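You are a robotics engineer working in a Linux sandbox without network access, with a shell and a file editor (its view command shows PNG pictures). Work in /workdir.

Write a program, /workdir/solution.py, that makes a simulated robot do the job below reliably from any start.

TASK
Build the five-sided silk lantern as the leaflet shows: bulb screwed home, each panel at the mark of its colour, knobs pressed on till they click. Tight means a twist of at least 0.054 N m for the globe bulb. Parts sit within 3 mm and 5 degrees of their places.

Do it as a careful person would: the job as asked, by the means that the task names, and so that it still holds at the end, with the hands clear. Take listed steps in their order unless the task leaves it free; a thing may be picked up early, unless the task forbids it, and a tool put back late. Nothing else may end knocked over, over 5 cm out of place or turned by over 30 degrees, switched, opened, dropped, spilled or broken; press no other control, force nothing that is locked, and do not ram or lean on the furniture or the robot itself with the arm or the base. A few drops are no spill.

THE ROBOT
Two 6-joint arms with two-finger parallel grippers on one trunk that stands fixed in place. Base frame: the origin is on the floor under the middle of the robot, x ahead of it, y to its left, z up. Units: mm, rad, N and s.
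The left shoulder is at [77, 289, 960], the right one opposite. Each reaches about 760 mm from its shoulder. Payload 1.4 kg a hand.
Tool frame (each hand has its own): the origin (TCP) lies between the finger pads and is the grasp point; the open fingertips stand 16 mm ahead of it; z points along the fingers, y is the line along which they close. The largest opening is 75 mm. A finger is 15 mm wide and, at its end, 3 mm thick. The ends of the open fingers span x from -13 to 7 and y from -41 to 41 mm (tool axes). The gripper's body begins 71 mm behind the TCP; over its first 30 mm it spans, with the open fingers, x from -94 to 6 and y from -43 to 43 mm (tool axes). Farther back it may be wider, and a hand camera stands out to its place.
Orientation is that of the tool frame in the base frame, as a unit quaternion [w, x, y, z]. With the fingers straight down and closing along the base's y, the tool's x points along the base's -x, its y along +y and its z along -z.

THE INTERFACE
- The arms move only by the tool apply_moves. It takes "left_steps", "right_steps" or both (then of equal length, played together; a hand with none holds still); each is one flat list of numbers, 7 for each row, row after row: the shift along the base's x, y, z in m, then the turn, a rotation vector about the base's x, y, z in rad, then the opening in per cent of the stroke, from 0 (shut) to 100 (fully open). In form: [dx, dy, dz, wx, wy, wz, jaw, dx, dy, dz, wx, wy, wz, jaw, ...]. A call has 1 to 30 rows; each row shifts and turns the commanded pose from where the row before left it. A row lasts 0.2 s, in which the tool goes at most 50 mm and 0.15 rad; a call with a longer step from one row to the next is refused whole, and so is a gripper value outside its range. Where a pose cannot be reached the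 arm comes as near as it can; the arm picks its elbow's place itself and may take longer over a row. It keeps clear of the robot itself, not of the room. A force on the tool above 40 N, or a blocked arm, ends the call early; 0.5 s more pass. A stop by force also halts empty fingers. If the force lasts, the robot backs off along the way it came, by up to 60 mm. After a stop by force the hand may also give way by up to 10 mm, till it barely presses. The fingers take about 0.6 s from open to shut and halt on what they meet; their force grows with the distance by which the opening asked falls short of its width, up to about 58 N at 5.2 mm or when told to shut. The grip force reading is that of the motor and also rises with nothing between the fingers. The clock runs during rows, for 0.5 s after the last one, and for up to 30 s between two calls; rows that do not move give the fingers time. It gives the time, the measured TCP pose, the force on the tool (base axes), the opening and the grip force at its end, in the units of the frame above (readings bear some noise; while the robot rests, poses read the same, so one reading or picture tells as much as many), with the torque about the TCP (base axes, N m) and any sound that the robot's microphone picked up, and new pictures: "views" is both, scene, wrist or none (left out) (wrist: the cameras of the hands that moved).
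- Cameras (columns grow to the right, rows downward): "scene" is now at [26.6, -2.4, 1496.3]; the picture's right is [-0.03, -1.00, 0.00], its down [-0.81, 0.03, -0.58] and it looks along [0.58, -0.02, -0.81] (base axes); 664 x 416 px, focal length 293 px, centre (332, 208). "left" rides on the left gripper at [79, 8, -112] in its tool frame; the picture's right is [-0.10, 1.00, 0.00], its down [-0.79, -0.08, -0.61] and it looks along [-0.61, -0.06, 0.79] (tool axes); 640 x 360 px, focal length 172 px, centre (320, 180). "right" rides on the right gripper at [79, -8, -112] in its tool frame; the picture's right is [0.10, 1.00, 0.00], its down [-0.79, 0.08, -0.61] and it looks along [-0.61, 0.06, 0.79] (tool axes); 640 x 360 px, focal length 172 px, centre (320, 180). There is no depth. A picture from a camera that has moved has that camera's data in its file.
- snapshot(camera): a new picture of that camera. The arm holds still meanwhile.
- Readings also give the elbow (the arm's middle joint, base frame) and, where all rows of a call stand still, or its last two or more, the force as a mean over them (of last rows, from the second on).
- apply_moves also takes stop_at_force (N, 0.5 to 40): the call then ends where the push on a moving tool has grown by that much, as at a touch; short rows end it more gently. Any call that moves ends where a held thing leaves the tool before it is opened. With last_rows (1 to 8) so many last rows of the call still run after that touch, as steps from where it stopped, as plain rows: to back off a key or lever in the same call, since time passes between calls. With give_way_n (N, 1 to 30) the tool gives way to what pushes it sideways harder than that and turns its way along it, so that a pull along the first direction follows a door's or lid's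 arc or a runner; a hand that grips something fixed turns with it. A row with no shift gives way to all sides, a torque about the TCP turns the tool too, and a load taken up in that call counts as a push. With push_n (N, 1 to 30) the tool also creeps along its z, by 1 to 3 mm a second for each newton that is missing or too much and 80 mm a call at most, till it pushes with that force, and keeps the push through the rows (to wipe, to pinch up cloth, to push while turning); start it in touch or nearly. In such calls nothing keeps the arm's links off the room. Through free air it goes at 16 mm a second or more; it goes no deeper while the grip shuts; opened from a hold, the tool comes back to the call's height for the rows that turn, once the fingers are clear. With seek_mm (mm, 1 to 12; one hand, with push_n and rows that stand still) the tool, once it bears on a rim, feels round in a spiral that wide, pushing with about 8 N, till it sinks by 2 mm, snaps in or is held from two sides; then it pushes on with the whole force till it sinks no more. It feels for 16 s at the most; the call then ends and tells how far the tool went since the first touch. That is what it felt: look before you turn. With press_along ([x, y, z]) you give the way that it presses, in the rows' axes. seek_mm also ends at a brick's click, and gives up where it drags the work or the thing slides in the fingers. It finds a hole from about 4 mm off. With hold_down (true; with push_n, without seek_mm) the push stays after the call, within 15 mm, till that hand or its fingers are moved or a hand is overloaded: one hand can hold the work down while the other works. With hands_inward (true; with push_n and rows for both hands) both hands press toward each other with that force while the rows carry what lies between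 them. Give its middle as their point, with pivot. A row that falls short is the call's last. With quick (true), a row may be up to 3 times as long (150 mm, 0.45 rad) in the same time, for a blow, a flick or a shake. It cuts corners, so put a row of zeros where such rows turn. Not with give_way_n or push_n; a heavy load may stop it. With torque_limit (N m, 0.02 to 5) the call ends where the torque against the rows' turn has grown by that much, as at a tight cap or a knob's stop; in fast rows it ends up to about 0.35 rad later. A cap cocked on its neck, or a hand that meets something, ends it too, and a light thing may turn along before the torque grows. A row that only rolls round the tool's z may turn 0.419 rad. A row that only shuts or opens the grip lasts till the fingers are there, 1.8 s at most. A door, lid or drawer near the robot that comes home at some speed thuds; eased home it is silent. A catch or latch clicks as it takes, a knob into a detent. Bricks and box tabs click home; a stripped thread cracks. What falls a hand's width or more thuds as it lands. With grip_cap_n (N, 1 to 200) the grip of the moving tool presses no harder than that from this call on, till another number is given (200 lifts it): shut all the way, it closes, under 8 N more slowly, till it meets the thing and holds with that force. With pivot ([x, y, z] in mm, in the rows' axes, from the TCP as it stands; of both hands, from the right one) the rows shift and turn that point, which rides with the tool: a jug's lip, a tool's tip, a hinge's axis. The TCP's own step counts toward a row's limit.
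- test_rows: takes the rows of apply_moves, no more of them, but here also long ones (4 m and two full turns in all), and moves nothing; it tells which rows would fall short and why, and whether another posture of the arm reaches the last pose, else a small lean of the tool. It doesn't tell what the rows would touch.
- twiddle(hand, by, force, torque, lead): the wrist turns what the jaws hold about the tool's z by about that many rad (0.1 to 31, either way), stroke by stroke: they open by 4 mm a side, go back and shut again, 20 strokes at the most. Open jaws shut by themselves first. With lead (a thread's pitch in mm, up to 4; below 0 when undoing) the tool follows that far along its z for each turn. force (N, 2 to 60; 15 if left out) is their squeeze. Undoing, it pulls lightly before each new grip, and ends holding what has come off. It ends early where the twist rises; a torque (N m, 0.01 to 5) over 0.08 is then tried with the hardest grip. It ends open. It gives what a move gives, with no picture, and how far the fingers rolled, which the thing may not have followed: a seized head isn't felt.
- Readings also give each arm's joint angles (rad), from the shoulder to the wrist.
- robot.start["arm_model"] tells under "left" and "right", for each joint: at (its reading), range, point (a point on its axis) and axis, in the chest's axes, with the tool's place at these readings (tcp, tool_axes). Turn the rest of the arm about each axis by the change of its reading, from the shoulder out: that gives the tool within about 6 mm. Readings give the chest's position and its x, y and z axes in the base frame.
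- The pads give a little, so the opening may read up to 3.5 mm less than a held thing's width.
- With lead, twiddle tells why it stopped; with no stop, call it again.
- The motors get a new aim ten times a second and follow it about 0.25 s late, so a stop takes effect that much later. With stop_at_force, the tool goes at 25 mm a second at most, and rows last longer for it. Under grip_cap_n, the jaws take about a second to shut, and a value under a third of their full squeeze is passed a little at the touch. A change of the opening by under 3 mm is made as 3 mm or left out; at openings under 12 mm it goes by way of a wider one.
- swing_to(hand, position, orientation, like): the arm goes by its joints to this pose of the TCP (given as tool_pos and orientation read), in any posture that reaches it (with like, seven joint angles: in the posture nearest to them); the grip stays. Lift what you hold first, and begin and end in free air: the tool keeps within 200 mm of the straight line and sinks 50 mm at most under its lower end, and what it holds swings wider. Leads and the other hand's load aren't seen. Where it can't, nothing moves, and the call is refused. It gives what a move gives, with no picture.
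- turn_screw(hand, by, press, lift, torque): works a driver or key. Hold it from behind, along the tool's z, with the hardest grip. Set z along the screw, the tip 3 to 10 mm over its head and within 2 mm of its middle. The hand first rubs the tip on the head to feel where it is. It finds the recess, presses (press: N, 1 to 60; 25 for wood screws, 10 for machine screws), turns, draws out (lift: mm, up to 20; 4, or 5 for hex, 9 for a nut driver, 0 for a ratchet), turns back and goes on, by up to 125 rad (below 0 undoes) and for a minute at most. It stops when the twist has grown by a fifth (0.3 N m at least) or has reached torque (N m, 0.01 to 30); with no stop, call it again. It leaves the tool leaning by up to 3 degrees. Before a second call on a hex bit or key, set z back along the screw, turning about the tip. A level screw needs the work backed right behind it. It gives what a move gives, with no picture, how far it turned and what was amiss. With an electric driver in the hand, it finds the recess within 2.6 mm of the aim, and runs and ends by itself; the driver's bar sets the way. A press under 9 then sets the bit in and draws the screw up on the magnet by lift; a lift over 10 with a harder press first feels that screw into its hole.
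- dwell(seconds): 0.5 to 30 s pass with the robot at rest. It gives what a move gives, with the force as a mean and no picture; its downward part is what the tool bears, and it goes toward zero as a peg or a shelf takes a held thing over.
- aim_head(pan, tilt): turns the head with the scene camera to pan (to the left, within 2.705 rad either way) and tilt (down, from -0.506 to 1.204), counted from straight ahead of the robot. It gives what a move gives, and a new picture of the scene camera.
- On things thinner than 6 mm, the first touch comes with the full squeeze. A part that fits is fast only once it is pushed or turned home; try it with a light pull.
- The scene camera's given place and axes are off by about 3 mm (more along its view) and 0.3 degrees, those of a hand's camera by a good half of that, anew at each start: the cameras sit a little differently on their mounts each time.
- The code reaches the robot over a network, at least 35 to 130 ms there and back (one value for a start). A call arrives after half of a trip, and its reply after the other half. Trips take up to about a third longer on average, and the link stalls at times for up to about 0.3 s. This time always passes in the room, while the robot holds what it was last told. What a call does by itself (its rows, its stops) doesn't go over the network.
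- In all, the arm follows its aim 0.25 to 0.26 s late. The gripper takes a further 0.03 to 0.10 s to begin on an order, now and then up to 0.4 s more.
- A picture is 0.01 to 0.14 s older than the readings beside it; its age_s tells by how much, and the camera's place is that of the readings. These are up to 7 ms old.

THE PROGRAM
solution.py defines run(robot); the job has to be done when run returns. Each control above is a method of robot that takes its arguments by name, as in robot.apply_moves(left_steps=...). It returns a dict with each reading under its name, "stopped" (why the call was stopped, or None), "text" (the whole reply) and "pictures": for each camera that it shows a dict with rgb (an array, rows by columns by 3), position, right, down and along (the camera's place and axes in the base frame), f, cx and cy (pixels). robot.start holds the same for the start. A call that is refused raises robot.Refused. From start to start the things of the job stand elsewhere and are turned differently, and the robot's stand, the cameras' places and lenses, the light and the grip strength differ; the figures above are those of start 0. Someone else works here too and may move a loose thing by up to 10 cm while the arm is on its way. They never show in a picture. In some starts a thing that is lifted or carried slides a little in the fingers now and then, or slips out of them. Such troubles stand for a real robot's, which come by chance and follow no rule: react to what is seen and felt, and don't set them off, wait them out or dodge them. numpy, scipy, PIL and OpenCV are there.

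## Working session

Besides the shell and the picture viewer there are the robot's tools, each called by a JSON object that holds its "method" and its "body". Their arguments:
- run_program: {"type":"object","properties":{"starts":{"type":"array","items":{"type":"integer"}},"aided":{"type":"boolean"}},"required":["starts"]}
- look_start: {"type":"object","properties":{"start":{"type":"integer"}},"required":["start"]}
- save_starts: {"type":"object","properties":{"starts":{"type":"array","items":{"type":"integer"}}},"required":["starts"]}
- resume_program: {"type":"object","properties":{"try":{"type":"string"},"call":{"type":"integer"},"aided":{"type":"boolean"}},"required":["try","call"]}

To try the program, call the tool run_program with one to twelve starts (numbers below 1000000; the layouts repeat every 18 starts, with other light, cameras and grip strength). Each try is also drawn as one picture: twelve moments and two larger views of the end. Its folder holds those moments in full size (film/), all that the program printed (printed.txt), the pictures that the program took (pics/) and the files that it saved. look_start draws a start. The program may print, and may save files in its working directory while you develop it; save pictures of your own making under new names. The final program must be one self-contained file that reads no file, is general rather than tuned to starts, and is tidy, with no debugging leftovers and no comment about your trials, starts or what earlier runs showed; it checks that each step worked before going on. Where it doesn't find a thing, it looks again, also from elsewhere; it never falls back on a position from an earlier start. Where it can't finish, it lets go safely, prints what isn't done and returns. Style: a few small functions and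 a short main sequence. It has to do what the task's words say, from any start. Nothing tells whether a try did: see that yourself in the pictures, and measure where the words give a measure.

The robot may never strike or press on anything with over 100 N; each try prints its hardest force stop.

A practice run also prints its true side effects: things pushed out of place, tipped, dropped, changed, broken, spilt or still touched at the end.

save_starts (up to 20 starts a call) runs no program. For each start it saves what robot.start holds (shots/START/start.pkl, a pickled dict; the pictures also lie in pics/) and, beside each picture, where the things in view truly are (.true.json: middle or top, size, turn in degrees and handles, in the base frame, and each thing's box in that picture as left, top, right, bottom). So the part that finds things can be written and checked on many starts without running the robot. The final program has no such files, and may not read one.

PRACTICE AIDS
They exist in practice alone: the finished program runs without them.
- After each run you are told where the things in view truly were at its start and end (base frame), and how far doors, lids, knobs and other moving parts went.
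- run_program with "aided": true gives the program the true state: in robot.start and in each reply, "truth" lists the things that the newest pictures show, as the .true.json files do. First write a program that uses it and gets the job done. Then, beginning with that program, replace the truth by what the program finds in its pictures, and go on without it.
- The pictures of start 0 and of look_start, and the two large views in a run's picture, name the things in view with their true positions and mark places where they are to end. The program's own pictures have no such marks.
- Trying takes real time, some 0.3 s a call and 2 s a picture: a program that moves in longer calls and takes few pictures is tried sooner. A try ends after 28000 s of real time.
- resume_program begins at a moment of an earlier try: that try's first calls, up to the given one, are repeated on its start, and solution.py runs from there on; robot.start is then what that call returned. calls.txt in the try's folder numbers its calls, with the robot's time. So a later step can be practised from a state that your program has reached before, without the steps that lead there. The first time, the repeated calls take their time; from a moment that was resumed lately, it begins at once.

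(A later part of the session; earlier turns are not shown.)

```bash
cd /workdir; wc -l src/*; cat src/p8*.py
```

```text
  175 src/p1_geom.py
  310 src/p2_vision.py
  120 src/p3_parts.py
  193 src/p4_arm.py
  213 src/p5_room.py
  110 src/p6_survey.py
  141 src/p7_plan.py
  313 src/p8_skills.py
  245 src/p9_job.py
 1820 total
# ---------------------------------------------------------------- handling the parts

PECKS, SPOTS = 10, box_corners(np.arange(-5, 5.1, 0.5), np.arange(-5, 5.1, 0.5), [0])
# A post that fell back into its bore may have turned there; its key is tried at these angles in turn.
FALLEN_POST = (-12, 0, 6, -6, 12)


def sight(room, arm, thing, play=None):
    if not room.see(arm, thing, play):
        raise Setback("the %s is not where it was" % thing.name, thing)


def view(room, arm, point, distance, yaws=range(0, 360, 15)):
    """Take a hand to where its camera looks down on a point."""
    tools = hand_poses(point, yaws, range(0, 41, 10)) @ shift(z=-distance)
    room.go(arm, tools[room.cost(arm, tools, arm.opening, 20.0).argmin()])


def search(room, thing):
    """Look for a thing with the head and, until it shows beyond doubt, with the hands from several places."""
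    finds = [spot(room, thing, head_picture(room))]
    for x, y in ((230, 180), (230, 0), (380, 250), (230, -180), (380, -100), (330, -380)):
        if believe(room, thing, finds[-1], WARY):
            return
        arm = room.left if y >= 0 else room.right
        with contextlib.suppress(Setback):
            view(room, arm, (x, y, TABLE), 170)
        finds.append(spot(room, thing, arm.look()))
    if not believe(room, thing, max(finds, key=lambda find: find.clarity)):
        room.blanks.clear()
        raise Setback("the %s is nowhere to be seen" % thing.name)


def peer(room, point, offset):
    """Bring either hand's camera steeply over a point, which is to lie at this offset in the tool frame."""
    tools = hand_poses(point, range(0, 360, 15), range(0, 41, 10))[:, None] @ turn(2, np.radians(range(-100, 101, 25)))
    tools = tools.reshape(-1, 4, 4) @ inv(shift(*offset))
    costs = np.array([room.cost(arm, tools, 30, 12.0) - 5 * unit(place(tools, arm.mount[:3, 3]) - point)[:, 2]
                      for arm in room.arms]) + np.where(tools[:, 2, 3] < TABLE + 42, np.inf, 0)
    which, k = np.unravel_index(costs.argmin(), costs.shape)
    room.go(room.arms[which], tools[k], 30)
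    return room.arms[which]


def size_up(room, part):
    """From afar a bulb or a knob is little more than a ball: look straight down on it to see how it lies."""
    if part.kind is BULBS:
        arm = peer(room, place(part.pose, GLOBE_HEIGHT * UP), (40, 0, 70))
        believe(room, part, spot(room, part, arm.look()))
    else:
        ball = np.r_[place(part.pose, KNOB_HEIGHT * UP)[:2], TABLE + KNOB_HEIGHT]
        arm, poses = peer(room, ball, (75, 0, -15)), set_down(shift(*ball)) @ np.r_[spins(1), spins(12) @ LYING_KNOB]
        found = best_fit(arm.look(), KNOB, poses, room.solids(part), play=(6, 6, 3, 0.05, 0.05, 10)).pose
        part.pose = shift(*ball - place(found, KNOB_HEIGHT * UP)) @ found
    sight(room, arm, part, part.play)


def look_on(room, arm):
    """A hand sees a tall part only end on: bring the other one to a new place, from where it sees the part's side."""
    other, frame = arm.other, upright(arm.held.pose[:3, 3], heading(arm.pose[:3, 1]) - math.pi / 2)
    angles, downs, distances = box_corners(np.radians([*range(-45, 46, 15), *range(135, 226, 15)]), (0.2, 0.6), (190, 240)).T
    eyes = place(frame, np.c_[np.sin(angles), np.cos(angles), downs] * (distances / np.hypot(1, downs))[:, None])
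    tools = hand_poses((0, 0, 0), range(0, 360, 15), range(0, 51, 10))
    tools = np.array([shift(*eye) for eye in eyes])[:, None] @ tools @ shift(*-other.mount[:3, 3])
    points = place(inv(tools), place(frame, box_corners((-45, 0, 45), [0], (-110, -40, 30, 110))))
    ahead = place(inv(other.mount), points)
    blocked = hidden(points.reshape(-1, 3), other.mount[:3, 3], gripper_shape(other.opening).solids(np.eye(4), 3))
    seen = np.all(np.abs(ahead[..., :2]) < ahead[..., 2:] * [1.6, 0.95], -1) & ~blocked.reshape(points.shape[:-1])
    stale = np.linalg.norm(eyes - place(other.pose, other.mount[:3, 3]), axis=1) < 80
    costs = 8 * (1 - seen.mean(-1)) + (2 * np.sin(angles) ** 2 + distances / 100 + 2 * stale)[:, None]
    fair = seen.mean(-1) > 0.7
    costs = costs[fair] + room.cost(other, tools[fair], other.opening, 30.0, also=[bulk(arm)])
    for k in costs.argsort()[:min(3, np.isfinite(costs).sum())]:
        if room.route(other, other.posture(tools[fair][k]), 16.0) is not None:
            return room.travel(other, tools[fair][k])


def approach(room, arm, part, grasp, distance, must_see):
    if part.on:
        sight(room, arm, part.on)
    if must_see:
        sight(room, arm, part)
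    else:
        room.see(arm, part)
    goal = part.pose @ grasp @ shift(z=-distance)
    arm.glide(goal, 12 if distance else 6)
    arm.settle(goal, 1.5 if distance else 1.0)


def feel_table(arm):
    """Touch the table with the fingertips, which tells the hand's height better than the sight of a small thing."""
    for _ in range(3):
        before = arm.pose[2, 3]
        arm.dip(7)
        if arm.pose[2, 3] > before - 5:
            tips = place(arm.pose, box_corners((-7, 6), (-arm.opening / 2, arm.opening / 2), [16]))
            arm.correct(np.eye(9)[8] * (TABLE - tips[:, 2].min()))
            return arm.dip(-5)


def close_in(room, arm, part, grasp):
    """Bring the open hand to a grasp, given in the part's frame, looking at the part on the way."""
    room.go(arm, part.pose @ grasp @ shift(z=-STAND_OFF), part.kind.opening)
    arm.way_out = arm.pose
    for distance in (38.0, 0.0):
        approach(room, arm, part, grasp, distance, must_see=part.kind is not SILKS)
    if part.kind is KNOBS and not part.on:
        feel_table(arm)
        approach(room, arm, part, grasp, 0.0, must_see=False)


def take(room, part, move):
    """Grip a part as the move has it, unless the hand holds it already."""
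    arm, kind = move.arm, part.kind
    arm.planned_hold = inv(move.grasp)
    if arm.held:
        return
    part.pose = move.start
    close_in(room, arm, part, move.grasp)
    arm.grip(0, grip_cap_n=kind.squeeze)
    error = twist_to(np.eye(4), inv(part.pose @ move.grasp) @ arm.pose)
    part.origin, arm.clicked = part.whereabouts, False
    arm.held, arm.hold = part, inv(move.grasp @ nudged(np.eye(4), error * [1, 0, 1, 0, 1, 0]))
    if not arm.grips:
        arm.held, part.tumbled = None, True
        raise Setback("the fingers missed the %s" % part.name)
    arm.way_out = raised(arm.pose, lift_from(part.pose, kind))


def let_go(arm, kind):
    arm.held, arm.way_out = None, arm.pose @ shift(z=-STAND_OFF)
    arm.grip(kind.opening)
    arm.withdraw()


def take_aim(room, arm, host=None, most_turn=8):
    """See afresh how the part sits in the fingers, with the other hand too if it looks on; tell whether the host shows."""
    kind, arm.hold_doubt = arm.held.kind, spread(ANY_SLIP, arm.pose, arm.held.pose)
    if not arm.grips:
        raise Setback("the %s has slipped out" % arm.held.name)
    seen = host is None or room.see(arm, host)
    if kind.slip and not room.see_held(arm, arm, kind.slip):
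        room.see_held(arm, arm, 2.5 * np.array(kind.slip))
    if host and arm.other.name not in room.parked and room.see(arm.other, host):
        room.see_held(arm, arm.other, kind.side_slip)
    if not near(arm.hold, arm.planned_hold, np.inf, most_turn):
        raise Setback("the %s has turned in the fingers" % arm.held.name)
    return seen


def height(arm, seat):
    return arm.held.pose[2, 3] - seat[2, 3]


def feel_tip(arm, seat):
    """The held part's tip rests on its seat's rim: correct the part's pose in the way that the picture left open."""
    part = arm.held.pose
    rates = np.r_[UP, np.cross(part[:3, 2] * arm.held.kind.tip, UP)]
    leaning = arm.hold_doubt @ rates
    gap = np.clip(arm.held.kind.entry - height(arm, seat), -3, 3)
    arm.held.pose = nudged(part, 0.8 * gap * leaning / (rates @ leaning))
    arm.hold = inv(arm.pose) @ arm.held.pose


def peck(arm, seat, belief):
    """Set the held part's tip down where its way in most likely is; if it doesn't go in there, that grows less likely."""
    kind, spot = arm.held.kind, SPOTS[belief.argmax()]
    arm.settle(seat @ shift(*spot + kind.entry * UP) @ inv(arm.hold), 0.6, place(arm.hold, kind.tip * UP), 7, True)
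    arm.dip(height(arm, seat) - kind.entry + 2)
    landing = place(inv(seat) @ arm.held.pose, kind.tip * UP)
    arm.dip(6)
    if height(arm, seat) < kind.entry - 4.5:
        return True
    feel_tip(arm, seat)
    trail = np.linspace(landing, place(inv(seat) @ arm.held.pose, kind.tip * UP), 8)
    belief *= 1 - 0.85 * np.exp(-((SPOTS - trail[:, None])[..., :2] ** 2).sum(2).min(0) / 1.5)
    arm.dip(height(arm, seat) - kind.entry - 3)
    return False


def sink(arm, seat):
    """Lower the held part all the way into its seat, stirring where it catches."""
    catches = 0
    while catches < 3:
        before = height(arm, seat)
        arm.glide(raised(seat, max(before - 30, -2)) @ inv(arm.hold), 6)
        if np.linalg.norm(twist_to(seat, arm.held.pose)[:2]) > 7:
            break
        if height(arm, seat) < 2 or before - 2 < height(arm, seat) < max(5, arm.held.kind.entry / 10):
            return True
        if height(arm, seat) > before - 2:
            arm.stir(raised(seat, before) @ inv(arm.hold), np.zeros(3), 3, rad(2), 4)
            catches += 1
    return arm.clicked


def enter(room, arm, host, at, hover):
    """Peck at the seat until the held part goes in; after every few pecks in vain, rise and take a better aim."""
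    kind, across = arm.held.kind, (inv(host.pose @ at) @ arm.pose)[:3, 1]
    belief = np.exp(-((SPOTS ** 2).sum(1) + (SPOTS @ across) ** 2) / 7)
    for attempt in range(PECKS):
        arm.way_out = raised(host.pose @ at, kind.entry + 6) @ inv(arm.hold)
        arm.glide(arm.way_out, 6)
        blocked = arm.force[2] > 3.0
        if not blocked:
            take_aim(room, arm, host)
            if peck(arm, host.pose @ at, belief):
                arm.held.origin = host.pose @ at, SEATED, host
                if sink(arm, host.pose @ at):
                    return
        if blocked or attempt % 3 == 1:
            arm.withdraw()
            arm.glide(hover(), 8)
            if kind.side_slip:
                look_on(room, arm)
                belief = belief ** 0.3
            take_aim(room, arm, host)
            arm.settle(hover(), 1.5)
    raise Setback("the %s does not go in" % arm.held.name)


def put(room, arm, host, at, entry):
    """Carry the held part to a pose in the host's frame, or in the room's if there is no host, and set it in."""
    def tool(up, aside=0.0):
        return raised((host.pose if host else np.eye(4)) @ at, entry + up) @ shift(y=aside) @ inv(arm.hold)

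    arm.withdraw()
    arm.held.on = None
    take_aim(room, arm)
    hovers = [(HOVER, 0), *itertools.product((HOVER, 19, 10), (-22, 22))]
    best = np.argmin(room.cost(arm, np.array([tool(*hover) for hover in hovers]), arm.opening) + [0, 1, 1, 2, 2, 3, 3])
    room.go(arm, tool(*hovers[best]))
    if host and arm.held.kind is BULBS:
        look_on(room, arm)
    if not take_aim(room, arm, host):
        raise Setback("the %s is not where it was" % host.name, host)
    arm.settle(tool(*hovers[best]), 1.5)
    if host:
        enter(room, arm, host, at, lambda: tool(*hovers[best]))
    else:
        sink(arm, at)


def swivel(arm, end):
    """Turn the held part where it stands."""
    arm.glide(raised(end, 1.5) @ inv(arm.hold), 20)
    arm.settle(raised(end, 1.5) @ inv(arm.hold), 1.0)


def leave(room, part, move):
    """Take a part to a stop on its way, and let go of it there."""
    take(room, part, move)
    if part.kind is POSTS:
        swivel(move.arm, move.end)
    elif in_lantern(move.end):
        at = inv(room.base.pose) @ move.end
        put(room, move.arm, room.base, at, part.kind.entry)
        nestle(move.arm)
        part.whereabouts = room.base.pose @ at, SEATED, room.base
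    else:
        put(room, move.arm, None, move.end, 0.0)
        part.play, part.tumbled = part.unfound[1], part.tumbled or room.setbacks > 0
    let_go(move.arm, part.kind)


def bring(room, part, host, seats):
    """Take a part to the handiest of these seats on the host, leaving it on the way if need be; the hand keeps hold of it."""
    if part.root in missing(room):
        search(room, part.root)
    for _ in range(5):
        if part.tumbled and (part.kind is BULBS or part.kind is KNOBS) and not (part.on or in_hand(room, part)):
            size_up(room, part)
        move, direct = next_move(room, part, host.pose @ seats)
        if direct:
            at = inv(host.pose) @ move.end
            take(room, part, move)
            twist = FALLEN_POST[room.setbacks % 5] if part.tumbled and part.kind is POSTS else 0
            put(room, move.arm, host, at @ turn(2, rad(twist)), part.kind.entry)
            return move.arm, at
        leave(room, part, move)
    raise Setback("the %s cannot be taken to its place" % part.name)


def nestle(arm):
    arm.bear(3.0)
    arm.bear(0.0)


def press(arm):
    """Press the held knob down harder and harder, until it clicks or the arm can do no more."""
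    with contextlib.suppress(Setback):
        for push in range(8, 27, 3):
            if not arm.clicked:
                arm.bear(push)
    arm.anchor()
    arm.bear(0.0)


def build_in(room, part, host, seats, finish=nestle):
    """Set a part into one of the seats, let go of it, and see that it stays there."""
    arm, at = bring(room, part, host, np.array(seats))
    finish(arm)
    let_go(arm, part.kind)
    part.whereabouts = host.pose @ at, SEATED, host
    if not arm.clicked:
        sight(room, arm, room.base)
        seen = room.see(arm, part) or part.kind is SILKS
        if part.kind is KNOBS or not (seen and near(host.pose @ at, part.pose, 3, 5)):
            part.play = ASKEW
            raise Setback("the %s is not home" % part.name)
    part.pose, part.seated = host.pose @ at, True
```

```bash
cd /workdir; cat src/p9*.py
```

```text
# ---------------------------------------------------------------- the steps of the leaflet

# The wrist's reading (N m) of a tight bulb: twice what is asked, as friction shows in it too.
TIGHT = 0.11


def get_bearings(room):
    """Let each hand look at the base, which shows how far off its readings are, and read the colours of the marks."""
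    votes, patch = 0, box_corners(range(-12, 13, 4), (-14, -12, -10), [0])
    for arm in room.arms:
        view(room, arm, place(room.base.pose, DECK * UP), 130)
        arm.calibrate()
        sight(room, arm, room.base)
        votes += np.array([colour_votes(room, arm, room.base, place(side(k), patch)) for k in range(5)])
    room.marks = matched(votes)


def read_colours(room):
    """Look into the rack at a slant, to tell the panels apart."""
    rack, arm = room.panels[0].on, room.right
    yaw = round(math.degrees(heading(rack.pose[:3, 0])))
    view(room, arm, place(rack.pose, (0, 0, 110)), 70, yaw + np.array([-50, -40, -30, 30, 40, 50]))
    sight(room, arm, rack)
    patch = box_corners(range(-30, 31, 6), [0], range(30, 105, 6))
    votes = [colour_votes(room, arm, panel, patch) for panel in room.panels]
    for panel, colour in zip(room.panels, matched(votes)):
        panel.name, panel.shape = colour + " panel", PANELS[colour]


def arrived(base, goal):
    return np.abs(twist_to(base.pose, goal) / [6, 6, 99, 1, 1, rad(2.5)]).max() < 1


def drag_base(room, goal):
    """Slide the base by its socket; the hand has to lead it, as it lags behind."""
    base, lead = room.base, goal
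    _, arm, grasp, _, _ = best_move(room, base, base.pose, goal)
    close_in(room, arm, base, grasp)
    arm.grip(0, grip_cap_n=BASES.squeeze)
    for _ in range(4):
        hold, arm.way_out = inv(arm.pose) @ base.pose, lead @ grasp @ shift(z=-STAND_OFF)
        arm.glide(lead @ grasp, 8, push=-5.0)
        base.pose = set_down(arm.pose @ hold)
        room.see(arm, base, DRAGGED)
        if arrived(base, goal):
            break
        lead = nudged(lead, twist_to(base.pose, goal).clip(*np.outer((-1, 1), [13, 13, 0, 0, 0, 0.35])))
    arm.bear(0.0)
    let_go(arm, BASES)
    sight(room, arm, base, DRAGGED)
    base.pose = set_down(base.pose)
    sight(room, arm, base, LOOSE)


def make_room(room, pose):
    """Move aside the knobs that could hardly be picked up once the lantern stands in this pose."""
    then = imagine(room, [], [Thing("lantern", LANTERN, pose)])
    for knob in [knob for knob in room.knobs if in_hand(room, knob)] + crowded(room, pose):
        ways = [(best_move(room, knob, knob.pose, stop), best_move(then, knob, stop, stop)) for stop in stops(then, knob)]
        move, later = min(ways, key=lambda way: way[0].cost + way[1].cost)
        if move.cost + later.cost < np.inf:
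            leave(room, knob, move)


def place_base(room):
    """Bring the base to where both arms can work on it, unless it still stands there."""
    if room.placed is not None and near(room.base.pose, room.placed, 20, 5):
        return
    goal = work_place(room)
    make_room(room, goal)
    for _ in range(3):
        if not arrived(room.base, goal):
            drag_base(room, goal)
    make_room(room, room.base.pose)
    room.placed = room.base.pose


def set_bulb(room):
    def steady(arm):
        nestle(arm)
        take_aim(room, arm, room.base, most_turn=25)
        pose = inv(room.base.pose) @ room.bulb.pose
        if math.hypot(*place(pose, GLOBE_HEIGHT * UP)[:2]) > 6 or pose[2, 2] < math.cos(rad(15)):
            raise Setback("the bulb would topple")

    place_base(room)
    build_in(room, room.bulb, room.base, [shift(z=BULB_CAUGHT)], steady)


def on_globe(room, arm, lean, angles):
    """Tool poses that hold the globe of the bulb in its socket, turned by these angles from straight ahead of the arm."""
    globe = place(room.base.pose, (BULB_CAUGHT - 2 + GLOBE_HEIGHT) * UP)
    return hand_poses(globe, math.degrees(heading(globe - shoulder(arm.side))) + np.array(angles), [lean])


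def screwing_plan(room):
    """The arm, the least lean and the widest sweep with which the bulb can be turned."""
    for lean, sweep, arm in itertools.product((0, 10, 20, 30), (80, 48), (room.right, room.left)):
        tools = on_globe(room, arm, lean, (0, 0, -sweep, sweep))
        tools[0] = tools[0] @ shift(z=-STAND_OFF)
        if leeway(arm.posture(tools)).min() > 0.08:
            return arm, lean, sweep
    raise Setback("the bulb is out of reach")


def screw_bulb(room):
    """Turn the bulb stroke by stroke, with a grip so light that it slips before the thread could strip."""
    (arm, lean, sweep), twists = screwing_plan(room), []
    room.go(arm, on_globe(room, arm, lean, [0])[0] @ shift(z=-STAND_OFF), BULBS.opening)
    sight(room, arm, room.base)
    sight(room, arm, room.bulb)
    arm.way_out = arm.pose
    arm.glide(on_globe(room, arm, lean, [0])[0], 8)
    while len(twists) < 90:
        back = on_globe(room, arm, lean, range(-sweep if twists else 0, sweep + 1, 16))
        arm.follow(arm.posture(back))
        arm.settle(back[-1], 1.0)
        arm.grip(0, grip_cap_n=8 if len(twists) < 60 else 12)
        for angle in range(sweep, -sweep, -16):
            arm.follow(arm.posture(on_globe(room, arm, lean, (angle - 5, angle - 11, angle - 16))), rest=2)
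            twists.append(arm.twist)
            if sum(twists[-3:]) > 3 * TIGHT:
                let_go(arm, BULBS)
                room.bulb.pose = room.base.pose @ shift(z=BULB_HOME)
                return sight(room, arm, room.bulb)
        arm.grip(BULBS.opening)
    raise Setback("the bulb does not get tight")


def set_post(room):
    """Set the next post of the rack into the farthest empty hole."""
    holes = vacant(room, room.base, [corner(k) for k in range(5)])
    farthest = max(holes, key=lambda at: np.linalg.norm((room.base.pose @ at)[:3, 3] - shoulder(-1)))
    build_in(room, next(post for post in room.posts if not post.seated), room.base, [farthest])


def set_panel(room):
    """Set the panel that is under way, else the most awkward one, while there are still free sides to leave it in."""
    def urgency(panel):
        cost = best_move(room, panel, panel.pose, room.base.pose @ mark(room, panel)).cost
        return in_hand(room, panel) or panel.on is room.base, max(cost, DETOUR)

    panel = max((panel for panel in room.panels if not panel.seated), key=urgency)
    build_in(room, panel, room.base, [mark(room, panel)])


def set_ring(room):
    """Set the ring over the pins; from then on they stand where it holds them."""
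    build_in(room, room.ring, room.base, [shift(z=DECK + POST_HEIGHT)])
    for post in room.posts:
        post.on = room.ring


def set_knob(room):
    """Press a knob on the pin that suits it best: first those with room round them, and those that only one arm reaches."""
    def urgency(knob):
        return (in_hand(room, knob), knob not in missing(room),
                min(table_gaps(room, knob.pose[None, :3, 3], [knob])[0], 22), np.linalg.norm(knob.pose[:3, 3] - shoulder(-1)))

    loose = [knob for knob in room.knobs if not knob.seated]
    if loose:
        pins = vacant(room, room.ring, [shift(*point) for point in polygon(5, HOLE_RADIUS, RING_HEIGHT)])
        build_in(room, max(loose, key=urgency), room.ring, pins, press)


# ---------------------------------------------------------------- setbacks, and the main sequence

TRIES = 12


def back_off(room):
    """Take the hands out of what they were at. What has slipped out has most likely fallen back; what has clicked stays."""
    for arm in room.arms:
        arm.anchor()
        part = arm.held
        if part and (arm.clicked or not arm.grips):
            part.whereabouts, part.seated, part.tumbled = part.origin, arm.clicked, True
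            let_go(arm, part.kind)
        elif arm.way_out is not None:
            arm.grip(arm.jaw if part else max(arm.jaw, arm.opening + 12))
            arm.withdraw()


def find_again(room, thing):
    """A part that was not at its place may lie anywhere on the table; else what it stands on may have been moved."""
    if thing.kind and not (thing.racked or thing.seated or thing is room.base):
        room.blanks += [thing.pose] * (thing.kind is KNOBS)
        thing.whereabouts, thing.tumbled = thing.unfound, True
    before, root = room.base.pose, thing.root
    believe(room, root, spot(room, root, head_picture(room)), WARY if root in missing(room) else 1.0)
    if room.base.pose is not before:
        arm = room.left if room.right.held else room.right
        view(room, arm, place(room.base.pose, 100 * UP), 150)
        sight(room, arm, room.base, LOOSE)


def persist(room, step):
    """Do a step; after a setback, back off, find anew what was astray and try again."""
    astray = None
    for room.setbacks in range(TRIES):
        try:
            if room.setbacks:
                back_off(room)
            if astray:
                find_again(room, astray)
            return step(room)
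        except (Setback, ValueError) as trouble:
            if room.setbacks == TRIES - 1:
                raise Setback(str(trouble))
            print("Trying again, as", trouble)
            astray = getattr(trouble, "astray", None)


def stand_down(room):
    """Set down what the hands still hold, and take them clear."""
    back_off(room)
    for arm in room.arms:
        if arm.held:
            part, arm.planned_hold = arm.held, arm.hold
            put(room, arm, None, part.origin[0], part.kind.lift)
            let_go(arm, part.kind)
        room.park(arm)


JOB = {"finding the parts": [survey, get_bearings, read_colours],
       "placing the base": [place_base],
       "screwing in the bulb": [set_bulb, screw_bulb],
       "setting the posts": [set_post] * 5,
       "setting the panels": [set_panel] * 5,
       "setting the ring": [set_ring],
       "pressing on the knobs": [set_knob] * 5}


def run(robot):
    room, to_do = Room(robot), list(JOB)
    try:
        for task, steps in JOB.items():
            for step in steps:
                persist(room, step)
            to_do.remove(task)
        print("The lantern is built.")
    except Setback as setback:
        print("Giving up, as %s. Not done: %s." % (setback, ", ".join(to_do)))
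    with contextlib.suppress(Setback):
        persist(room, stand_down)
```

```bash
cd /workdir; cat src/p7*.py; cat src/p6*.py
```

```text
# ---------------------------------------------------------------- choosing an arm and a grasp

STAND_OFF, HOVER, DETOUR = 55.0, 28.0, 2.5
Move = namedtuple("Move", "cost arm grasp start end")


def in_lantern(pose):
    return pose[2, 3] > TABLE + DECK - 3


def in_hand(room, part):
    return any(arm.held is part for arm in room.arms)


def lift_from(pose, kind):
    """How far a part has to rise to come clear of where it stands."""
    return kind.entry + 8 if in_lantern(pose) else kind.lift


def holding_costs(room, arm, part, poses, grasps):
    """How awkward it is to take or leave a part, for each of its poses and each grasp."""
    kind, tools, lift = part.kind, poses[:, None] @ grasps, lift_from(poses[0], part.kind)
    costs = np.zeros(tools.shape[:2])
    yielding = [panel for panel in room.panels if kind is SILKS and not panel.seated]
    for poses, opening, most in ((raised(tools, lift), kind.width, np.inf), (tools, kind.opening, np.inf),
                                 (tools, kind.width, np.inf), (tools @ shift(z=-STAND_OFF), kind.opening, np.inf),
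                                 (raised(tools, lift + 20), kind.width, 3.0)):
        fair = np.isfinite(costs)
        costs[fair] += np.minimum(room.cost(arm, poses[fair], opening, but=[part, *yielding]), most) / 4
    return costs


def best_move(room, part, start, ends):
    """The least awkward way to take a part from its pose to one of the ends in one grasp, or in the one it is held in."""
    moves, kind, holders = [], part.kind, [arm for arm in room.arms if arm.held is part and start is part.pose]
    ends = (np.reshape(ends, (-1, 1, 4, 4)) @ kind.turns).reshape(-1, 4, 4)
    for arm in holders or [arm for arm in room.arms if arm.held in (None, part)]:
        grasps = inv(arm.hold)[None] if holders else kind.grasps
        picks = np.zeros((1, 1)) if holders else holding_costs(room, arm, part, start @ kind.turns, grasps)
        puts = holding_costs(room, arm, part, ends, grasps)
        costs = picks.min(0) + puts.min(0)
        k = costs.argmin()
        moves.append(Move(costs[k], arm, grasps[k], start @ kind.turns[picks[:, k].argmin()], ends[puts[:, k].argmin()]))
    return min(moves, key=lambda move: move.cost)


def vacant(room, host, seats):
    taken = [thing.pose[:3, 3] for thing in room.things if thing.seated]
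    return [at for at in seats if np.linalg.norm(taken - (host.pose @ at)[:3, 3], axis=1).min() > 6]


def stops(room, part, toppled=False):
    """Poses in which a part can be left to be taken anew: a panel between other posts, a post turned where it stands,
    anything else on open table between the arms."""
    if part.kind is SILKS:
        return [room.base.pose @ at for at in vacant(room, room.base, [side(k) for k in range(5)])]
    if part.kind is POSTS:
        return [part.pose @ turn(2, rad(angle)) for angle in (-90, -60, 60, 90) if part.on]
    points, chosen = box_corners(range(230, 580, 20), range(-160, 500, 20), [TABLE]), []
    gaps = table_gaps(room, points, [part]) - np.ptp(part.shape.corners) / 2
    costs = np.hypot(points[:, 0], np.abs(points[:, 1]) + 300) - 4 * np.minimum(gaps, 45)
    for k in costs.argsort():
        if gaps[k] > 10 and all(np.linalg.norm(points[k] - other) > 90 for other in chosen):
            chosen.append(points[k])
    rest = AWAY @ LYING_KNOB if toppled else part.unfound[0]
    rest = shift(*-place(rest, np.mean(part.shape.corners, 0))[:2]) @ rest
    return [upright((*point[:2], 0), rad(yaw)) @ rest
            for point in chosen[:4] for yaw in range(0, 360, 60 if rest[2, 2] < 0.9 else 360)]


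def next_move(room, part, seats):
    """The move to a seat if one grasp will do, else the move to a stop on the way.

    A toppled knob is stood up on the table first, and a grasp that has failed time and again is given up."""
    toppled = part.kind is KNOBS and part.pose[2, 2] < 0.5
    seats = stops(room, part) if toppled else seats
    direct = best_move(room, part, part.pose, seats)
    ways = [(direct.cost + 10 * (in_hand(room, part) and room.setbacks % 4 == 3), direct)]
    for stop in stops(room, part, toppled) if ways[0][0] > DETOUR + 1 else []:
        first = best_move(room, part, part.pose, stop)
        ways.append((DETOUR + first.cost + best_move(room, part, stop, seats).cost, first))
    cost, move = min(ways, key=lambda way: way[0])
    if cost == np.inf:
        raise Setback("no grasp takes the %s to its place" % part.name, None if move.arm.held else part)
    return move, move is direct and not toppled


def imagine(room, gone, added):
    """The room without some things and with some others, to plan in."""
    then = copy.copy(room)
    then.things = [thing for thing in room.things if thing not in gone] + added
    return then


def crowded(room, pose):
    """The knobs that the finished lantern, in this pose, would keep the hands from."""
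    then = imagine(room, room.things, [Thing("lantern", LANTERN, pose)])
    return [knob for knob in room.knobs if near(knob.pose, pose, 260, 360) and all(
        holding_costs(then, arm, knob, knob.pose @ KNOBS.turns, KNOBS.grasps).min() > 0.7 for arm in room.arms)]


def mark(room, panel):
    return side(room.marks.index(panel.name.split()[0]))


def panel_costs(room, pose):
    """How awkward it would be to set each panel, with the base in this pose and the posts in it."""
    then = imagine(room, room.posts, [Thing("post", POST, pose @ corner(k)) for k in range(5)])
    return [best_move(then, panel, panel.pose, pose @ mark(room, panel)).cost for panel in room.panels]


def slides(room, facing):
    """Costs and ends of the free slides that leave the base at this angle to the right shoulder, best first.

    The right arm should reach all the base's sides, and the left all its corners."""
    here, shares = room.base.pose[:3, 3], np.linspace(0.2, 1, 9)
    edge = np.vstack([np.linspace(*polygon(5, 106)[[k - 1, k]], 9) for k in range(5)])
    points = box_corners(range(280, 560, 8), range(-220, 120, 8), [TABLE])
    points = np.r_[[here], points[table_gaps(room, points, [room.base]) > 65]]
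    right, left = (np.linalg.norm(points[:, :2] - shoulder(side)[:2], axis=1) for side in (-1, 1))
    costs = np.maximum(right - 345, 0) + 0.7 * np.maximum(left - 510, 0) + 0.1 * np.linalg.norm(points - here, axis=1)
    for point, cost in zip(points[costs.argsort()], np.sort(costs)):
        swing = wrapped(heading(shoulder(-1) - point) + facing - heading(room.base.pose[:3, 0]))
        if abs(swing) < rad(105):
            poses = np.array([nudged(room.base.pose, share * np.r_[point - here, 0, 0, swing]) for share in shares])
            gaps = table_gaps(room, place(poses, edge), [room.base]).min(1)
            if np.all(gaps > 12 * shares):
                yield cost / 50 + abs(swing), poses[-1]


def work_place(room):
    """Where the base is best slid to. An arm cannot lean towards a side that lies square to it, so none may."""
    def awkwardness(option):
        cost, pose = option
        panels = [panel_costs(room, pose @ turn(2, rad(off))) for off in (-3, 0, 3)]
        return cost + np.minimum(panels, 5).sum() / 2 + len(crowded(room, pose))

    options = [(6.0, room.base.pose)]
    for k, angle in itertools.product(range(5), (-27, -20, 20, 27)):
        options += itertools.islice(slides(room, k * FIFTH + rad(angle)), 1)
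    return min(options, key=awkwardness)[1]
# ---------------------------------------------------------------- finding the parts

AWAY = upright((5000, 0, TABLE))
CLEAR = {"base": 0.25, "ring": 0.35, "panel rack": 0.05, "post rack": 0.12, "bulb": 0.25, "holder": 0.12, "knob": 0.27}
WARY = 1.5
Find = namedtuple("Find", "clarity pose")


def stock(room):
    """Enter all the things of the job, as yet far away."""
    room.base = room.add("base", BASE, AWAY, FIRM, BASES)
    room.ring = room.add("ring", RING, AWAY, kind=RINGS)
    rack = room.add("panel rack", PANEL_RACK, AWAY)
    room.panels = [room.add("panel", PANELS["silk"], AWAY @ slot, (0.5, 1, 0.3, 3, 0.2, 1), SILKS, rack) for slot in PANEL_SLOTS]
    rack = room.add("post rack", POST_RACK, AWAY)
    room.posts = [room.add("post", POST, AWAY @ bore, (1, 1, 0.3, 2, 2, 1), POSTS, rack) for bore in POST_BORES]
    room.bulb = room.add("bulb", BULB, AWAY @ LYING_BULB, (5, 5, 0.2, 0.1, 0.5, 8), BULBS)
    room.holder = room.add("holder", HOLDER, AWAY)
    room.knobs = [room.add("knob", KNOB, AWAY, (4, 4, 0.1, 0.05, 0.05, 6), KNOBS) for _ in range(5)]


def missing(room):
    return [thing for thing in room.things if thing.on is None and thing.pose[0, 3] > 2000]


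def head_picture(room, pan=0.0, tilt=1.0):
    for arm in room.arms:
        room.park(arm)
    return Picture(room.robot.aim_head(pan=pan, tilt=tilt)["pictures"]["scene"])


def best_fit(picture, shape, poses, others=(), blanks=(), play=(5, 5, 0.1, 0.05, 0.05, 4)):
    """The best pose near any of these, and how clearly the shape shows there; places that drew a blank count for less."""
    found = [Find(0.0, AWAY)]
    for pose in poses:
        fit = locate(picture, others, shape, pose, spread(play), 0.7, 2)
        outline = shape.outline(fit.pose, picture.eye, others)
        clarity = fit.share * scores(picture, outline, fit.pose[:3, 3], np.zeros((1, 6)), (1.5, 2.5))[0]
        found.append(Find(clarity * 0.7 ** sum(near(fit.pose, blank, 12, 360) for blank in blanks), fit.pose))
    return max(found, key=lambda find: find.clarity)


def find_table(room, picture):
    """Find the leaflet, and from it the table's corner and the furniture."""
    cells = [upright((x, y, TABLE), rad(yaw)) for x in range(350, 900, 100) for y in range(50, 750, 100)
             for yaw in range(-18, 19, 6)]
    leaflet = best_fit(picture, LEAFLET, scan(picture, LEAFLET, cells, 10)[:4]).pose
    room.table = locate(picture, TRUNK.solids(np.eye(4), 5), TABLE_TOP, leaflet @ shift(-342, 25), spread((12, 15, 0.1, 0.05, 0.05, 2))).pose
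    room.furniture += [Thing("leaflet", LEAFLET_STAND, leaflet), Thing("furniture", furniture_shape(), room.table)]


def table_gaps(room, points, but=()):
    """How far points on the table are from its edges and from other things."""
    x, y, _ = np.moveaxis(place(inv(room.table), points), -1, 0)
    gaps = [thing.shape.distance(thing.pose, points + 8 * UP) for thing in room.things + room.furniture if thing not in but]
    return np.min([*gaps, x + 22, 18 - y], 0)


def spot(room, thing, picture):
    """Search the free and open part of the work place for a thing."""
    def allowed(cell, shifts):
        middles = place(cell, np.mean(thing.shape.corners, 0)) + shifts
        return (table_gaps(room, middles * [1, 1, 0] + TABLE * UP, family) > 12) & ~hidden(middles, picture.eye, known)

    rest = shift(*-thing.pose[:2, 3]) @ thing.pose
    yaws = range(0, 360, 12) if rest[2, 2] < 0.9 else [0] if thing.shape in (KNOB, HOLDER) else range(-35, 36, 7)
    family = room.family(thing)
    known = room.solids(*family, *[other for other in room.things if other.root in missing(room)], grow=5)
    shape, others = room.whole(thing), room.solids(*family) + TRUNK.solids(np.eye(4))
    cells = [upright(place(room.table, (x, y, -TABLE)), rad(yaw)) @ rest
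             for x in range(30, 400, 100) for y in range(-30, -1000, -100) for yaw in yaws]
    step = 4 if np.ptp(thing.shape.corners) < 100 else 8
    return best_fit(picture, shape, scan(picture, shape, cells, step, others, allowed)[:5], others, room.blanks)


def believe(room, thing, find, caution=1.0):
    """Take a find for the thing's place if it is clear enough."""
    clear = find.clarity > caution * CLEAR[thing.name]
    if clear and not near(find.pose, thing.pose, 10, 4):
        room.move(thing, find.pose)
    return clear


def colour_votes(room, arm, thing, patch):
    """How much the open part of a patch of points on a thing looks like each of the five colours."""
    picture, points = arm.look(), place(thing.pose, patch)
    pixels = picture.pixels(points[~hidden(points, picture.eye, room.solids(thing, grow=1.5))])
    return np.array([picture.likeness(LAYER[colour], pixels).sum() for colour in COLOURS]) / max(len(pixels), 10)


def matched(votes):
    """A different colour for each of five patches."""
    merits = {order: np.sqrt(votes)[range(5), order].sum() for order in itertools.permutations(range(5))}
    second, best = sorted(merits, key=merits.get)[-2:]
    if merits[best] < merits[second] + 0.25:
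        raise Setback("the colours are not clear")
    return [COLOURS[k] for k in best]


def survey(room):
    """Find the furniture and the loose things; the base and the racks have to be known before the hands go near."""
    picture = head_picture(room)
    if not room.things:
        find_table(room, picture)
        stock(room)
    for thing in missing(room):
        if not believe(room, thing, spot(room, thing, picture)) and thing.name in ("base", "panel rack", "post rack"):
            search(room, thing)
```

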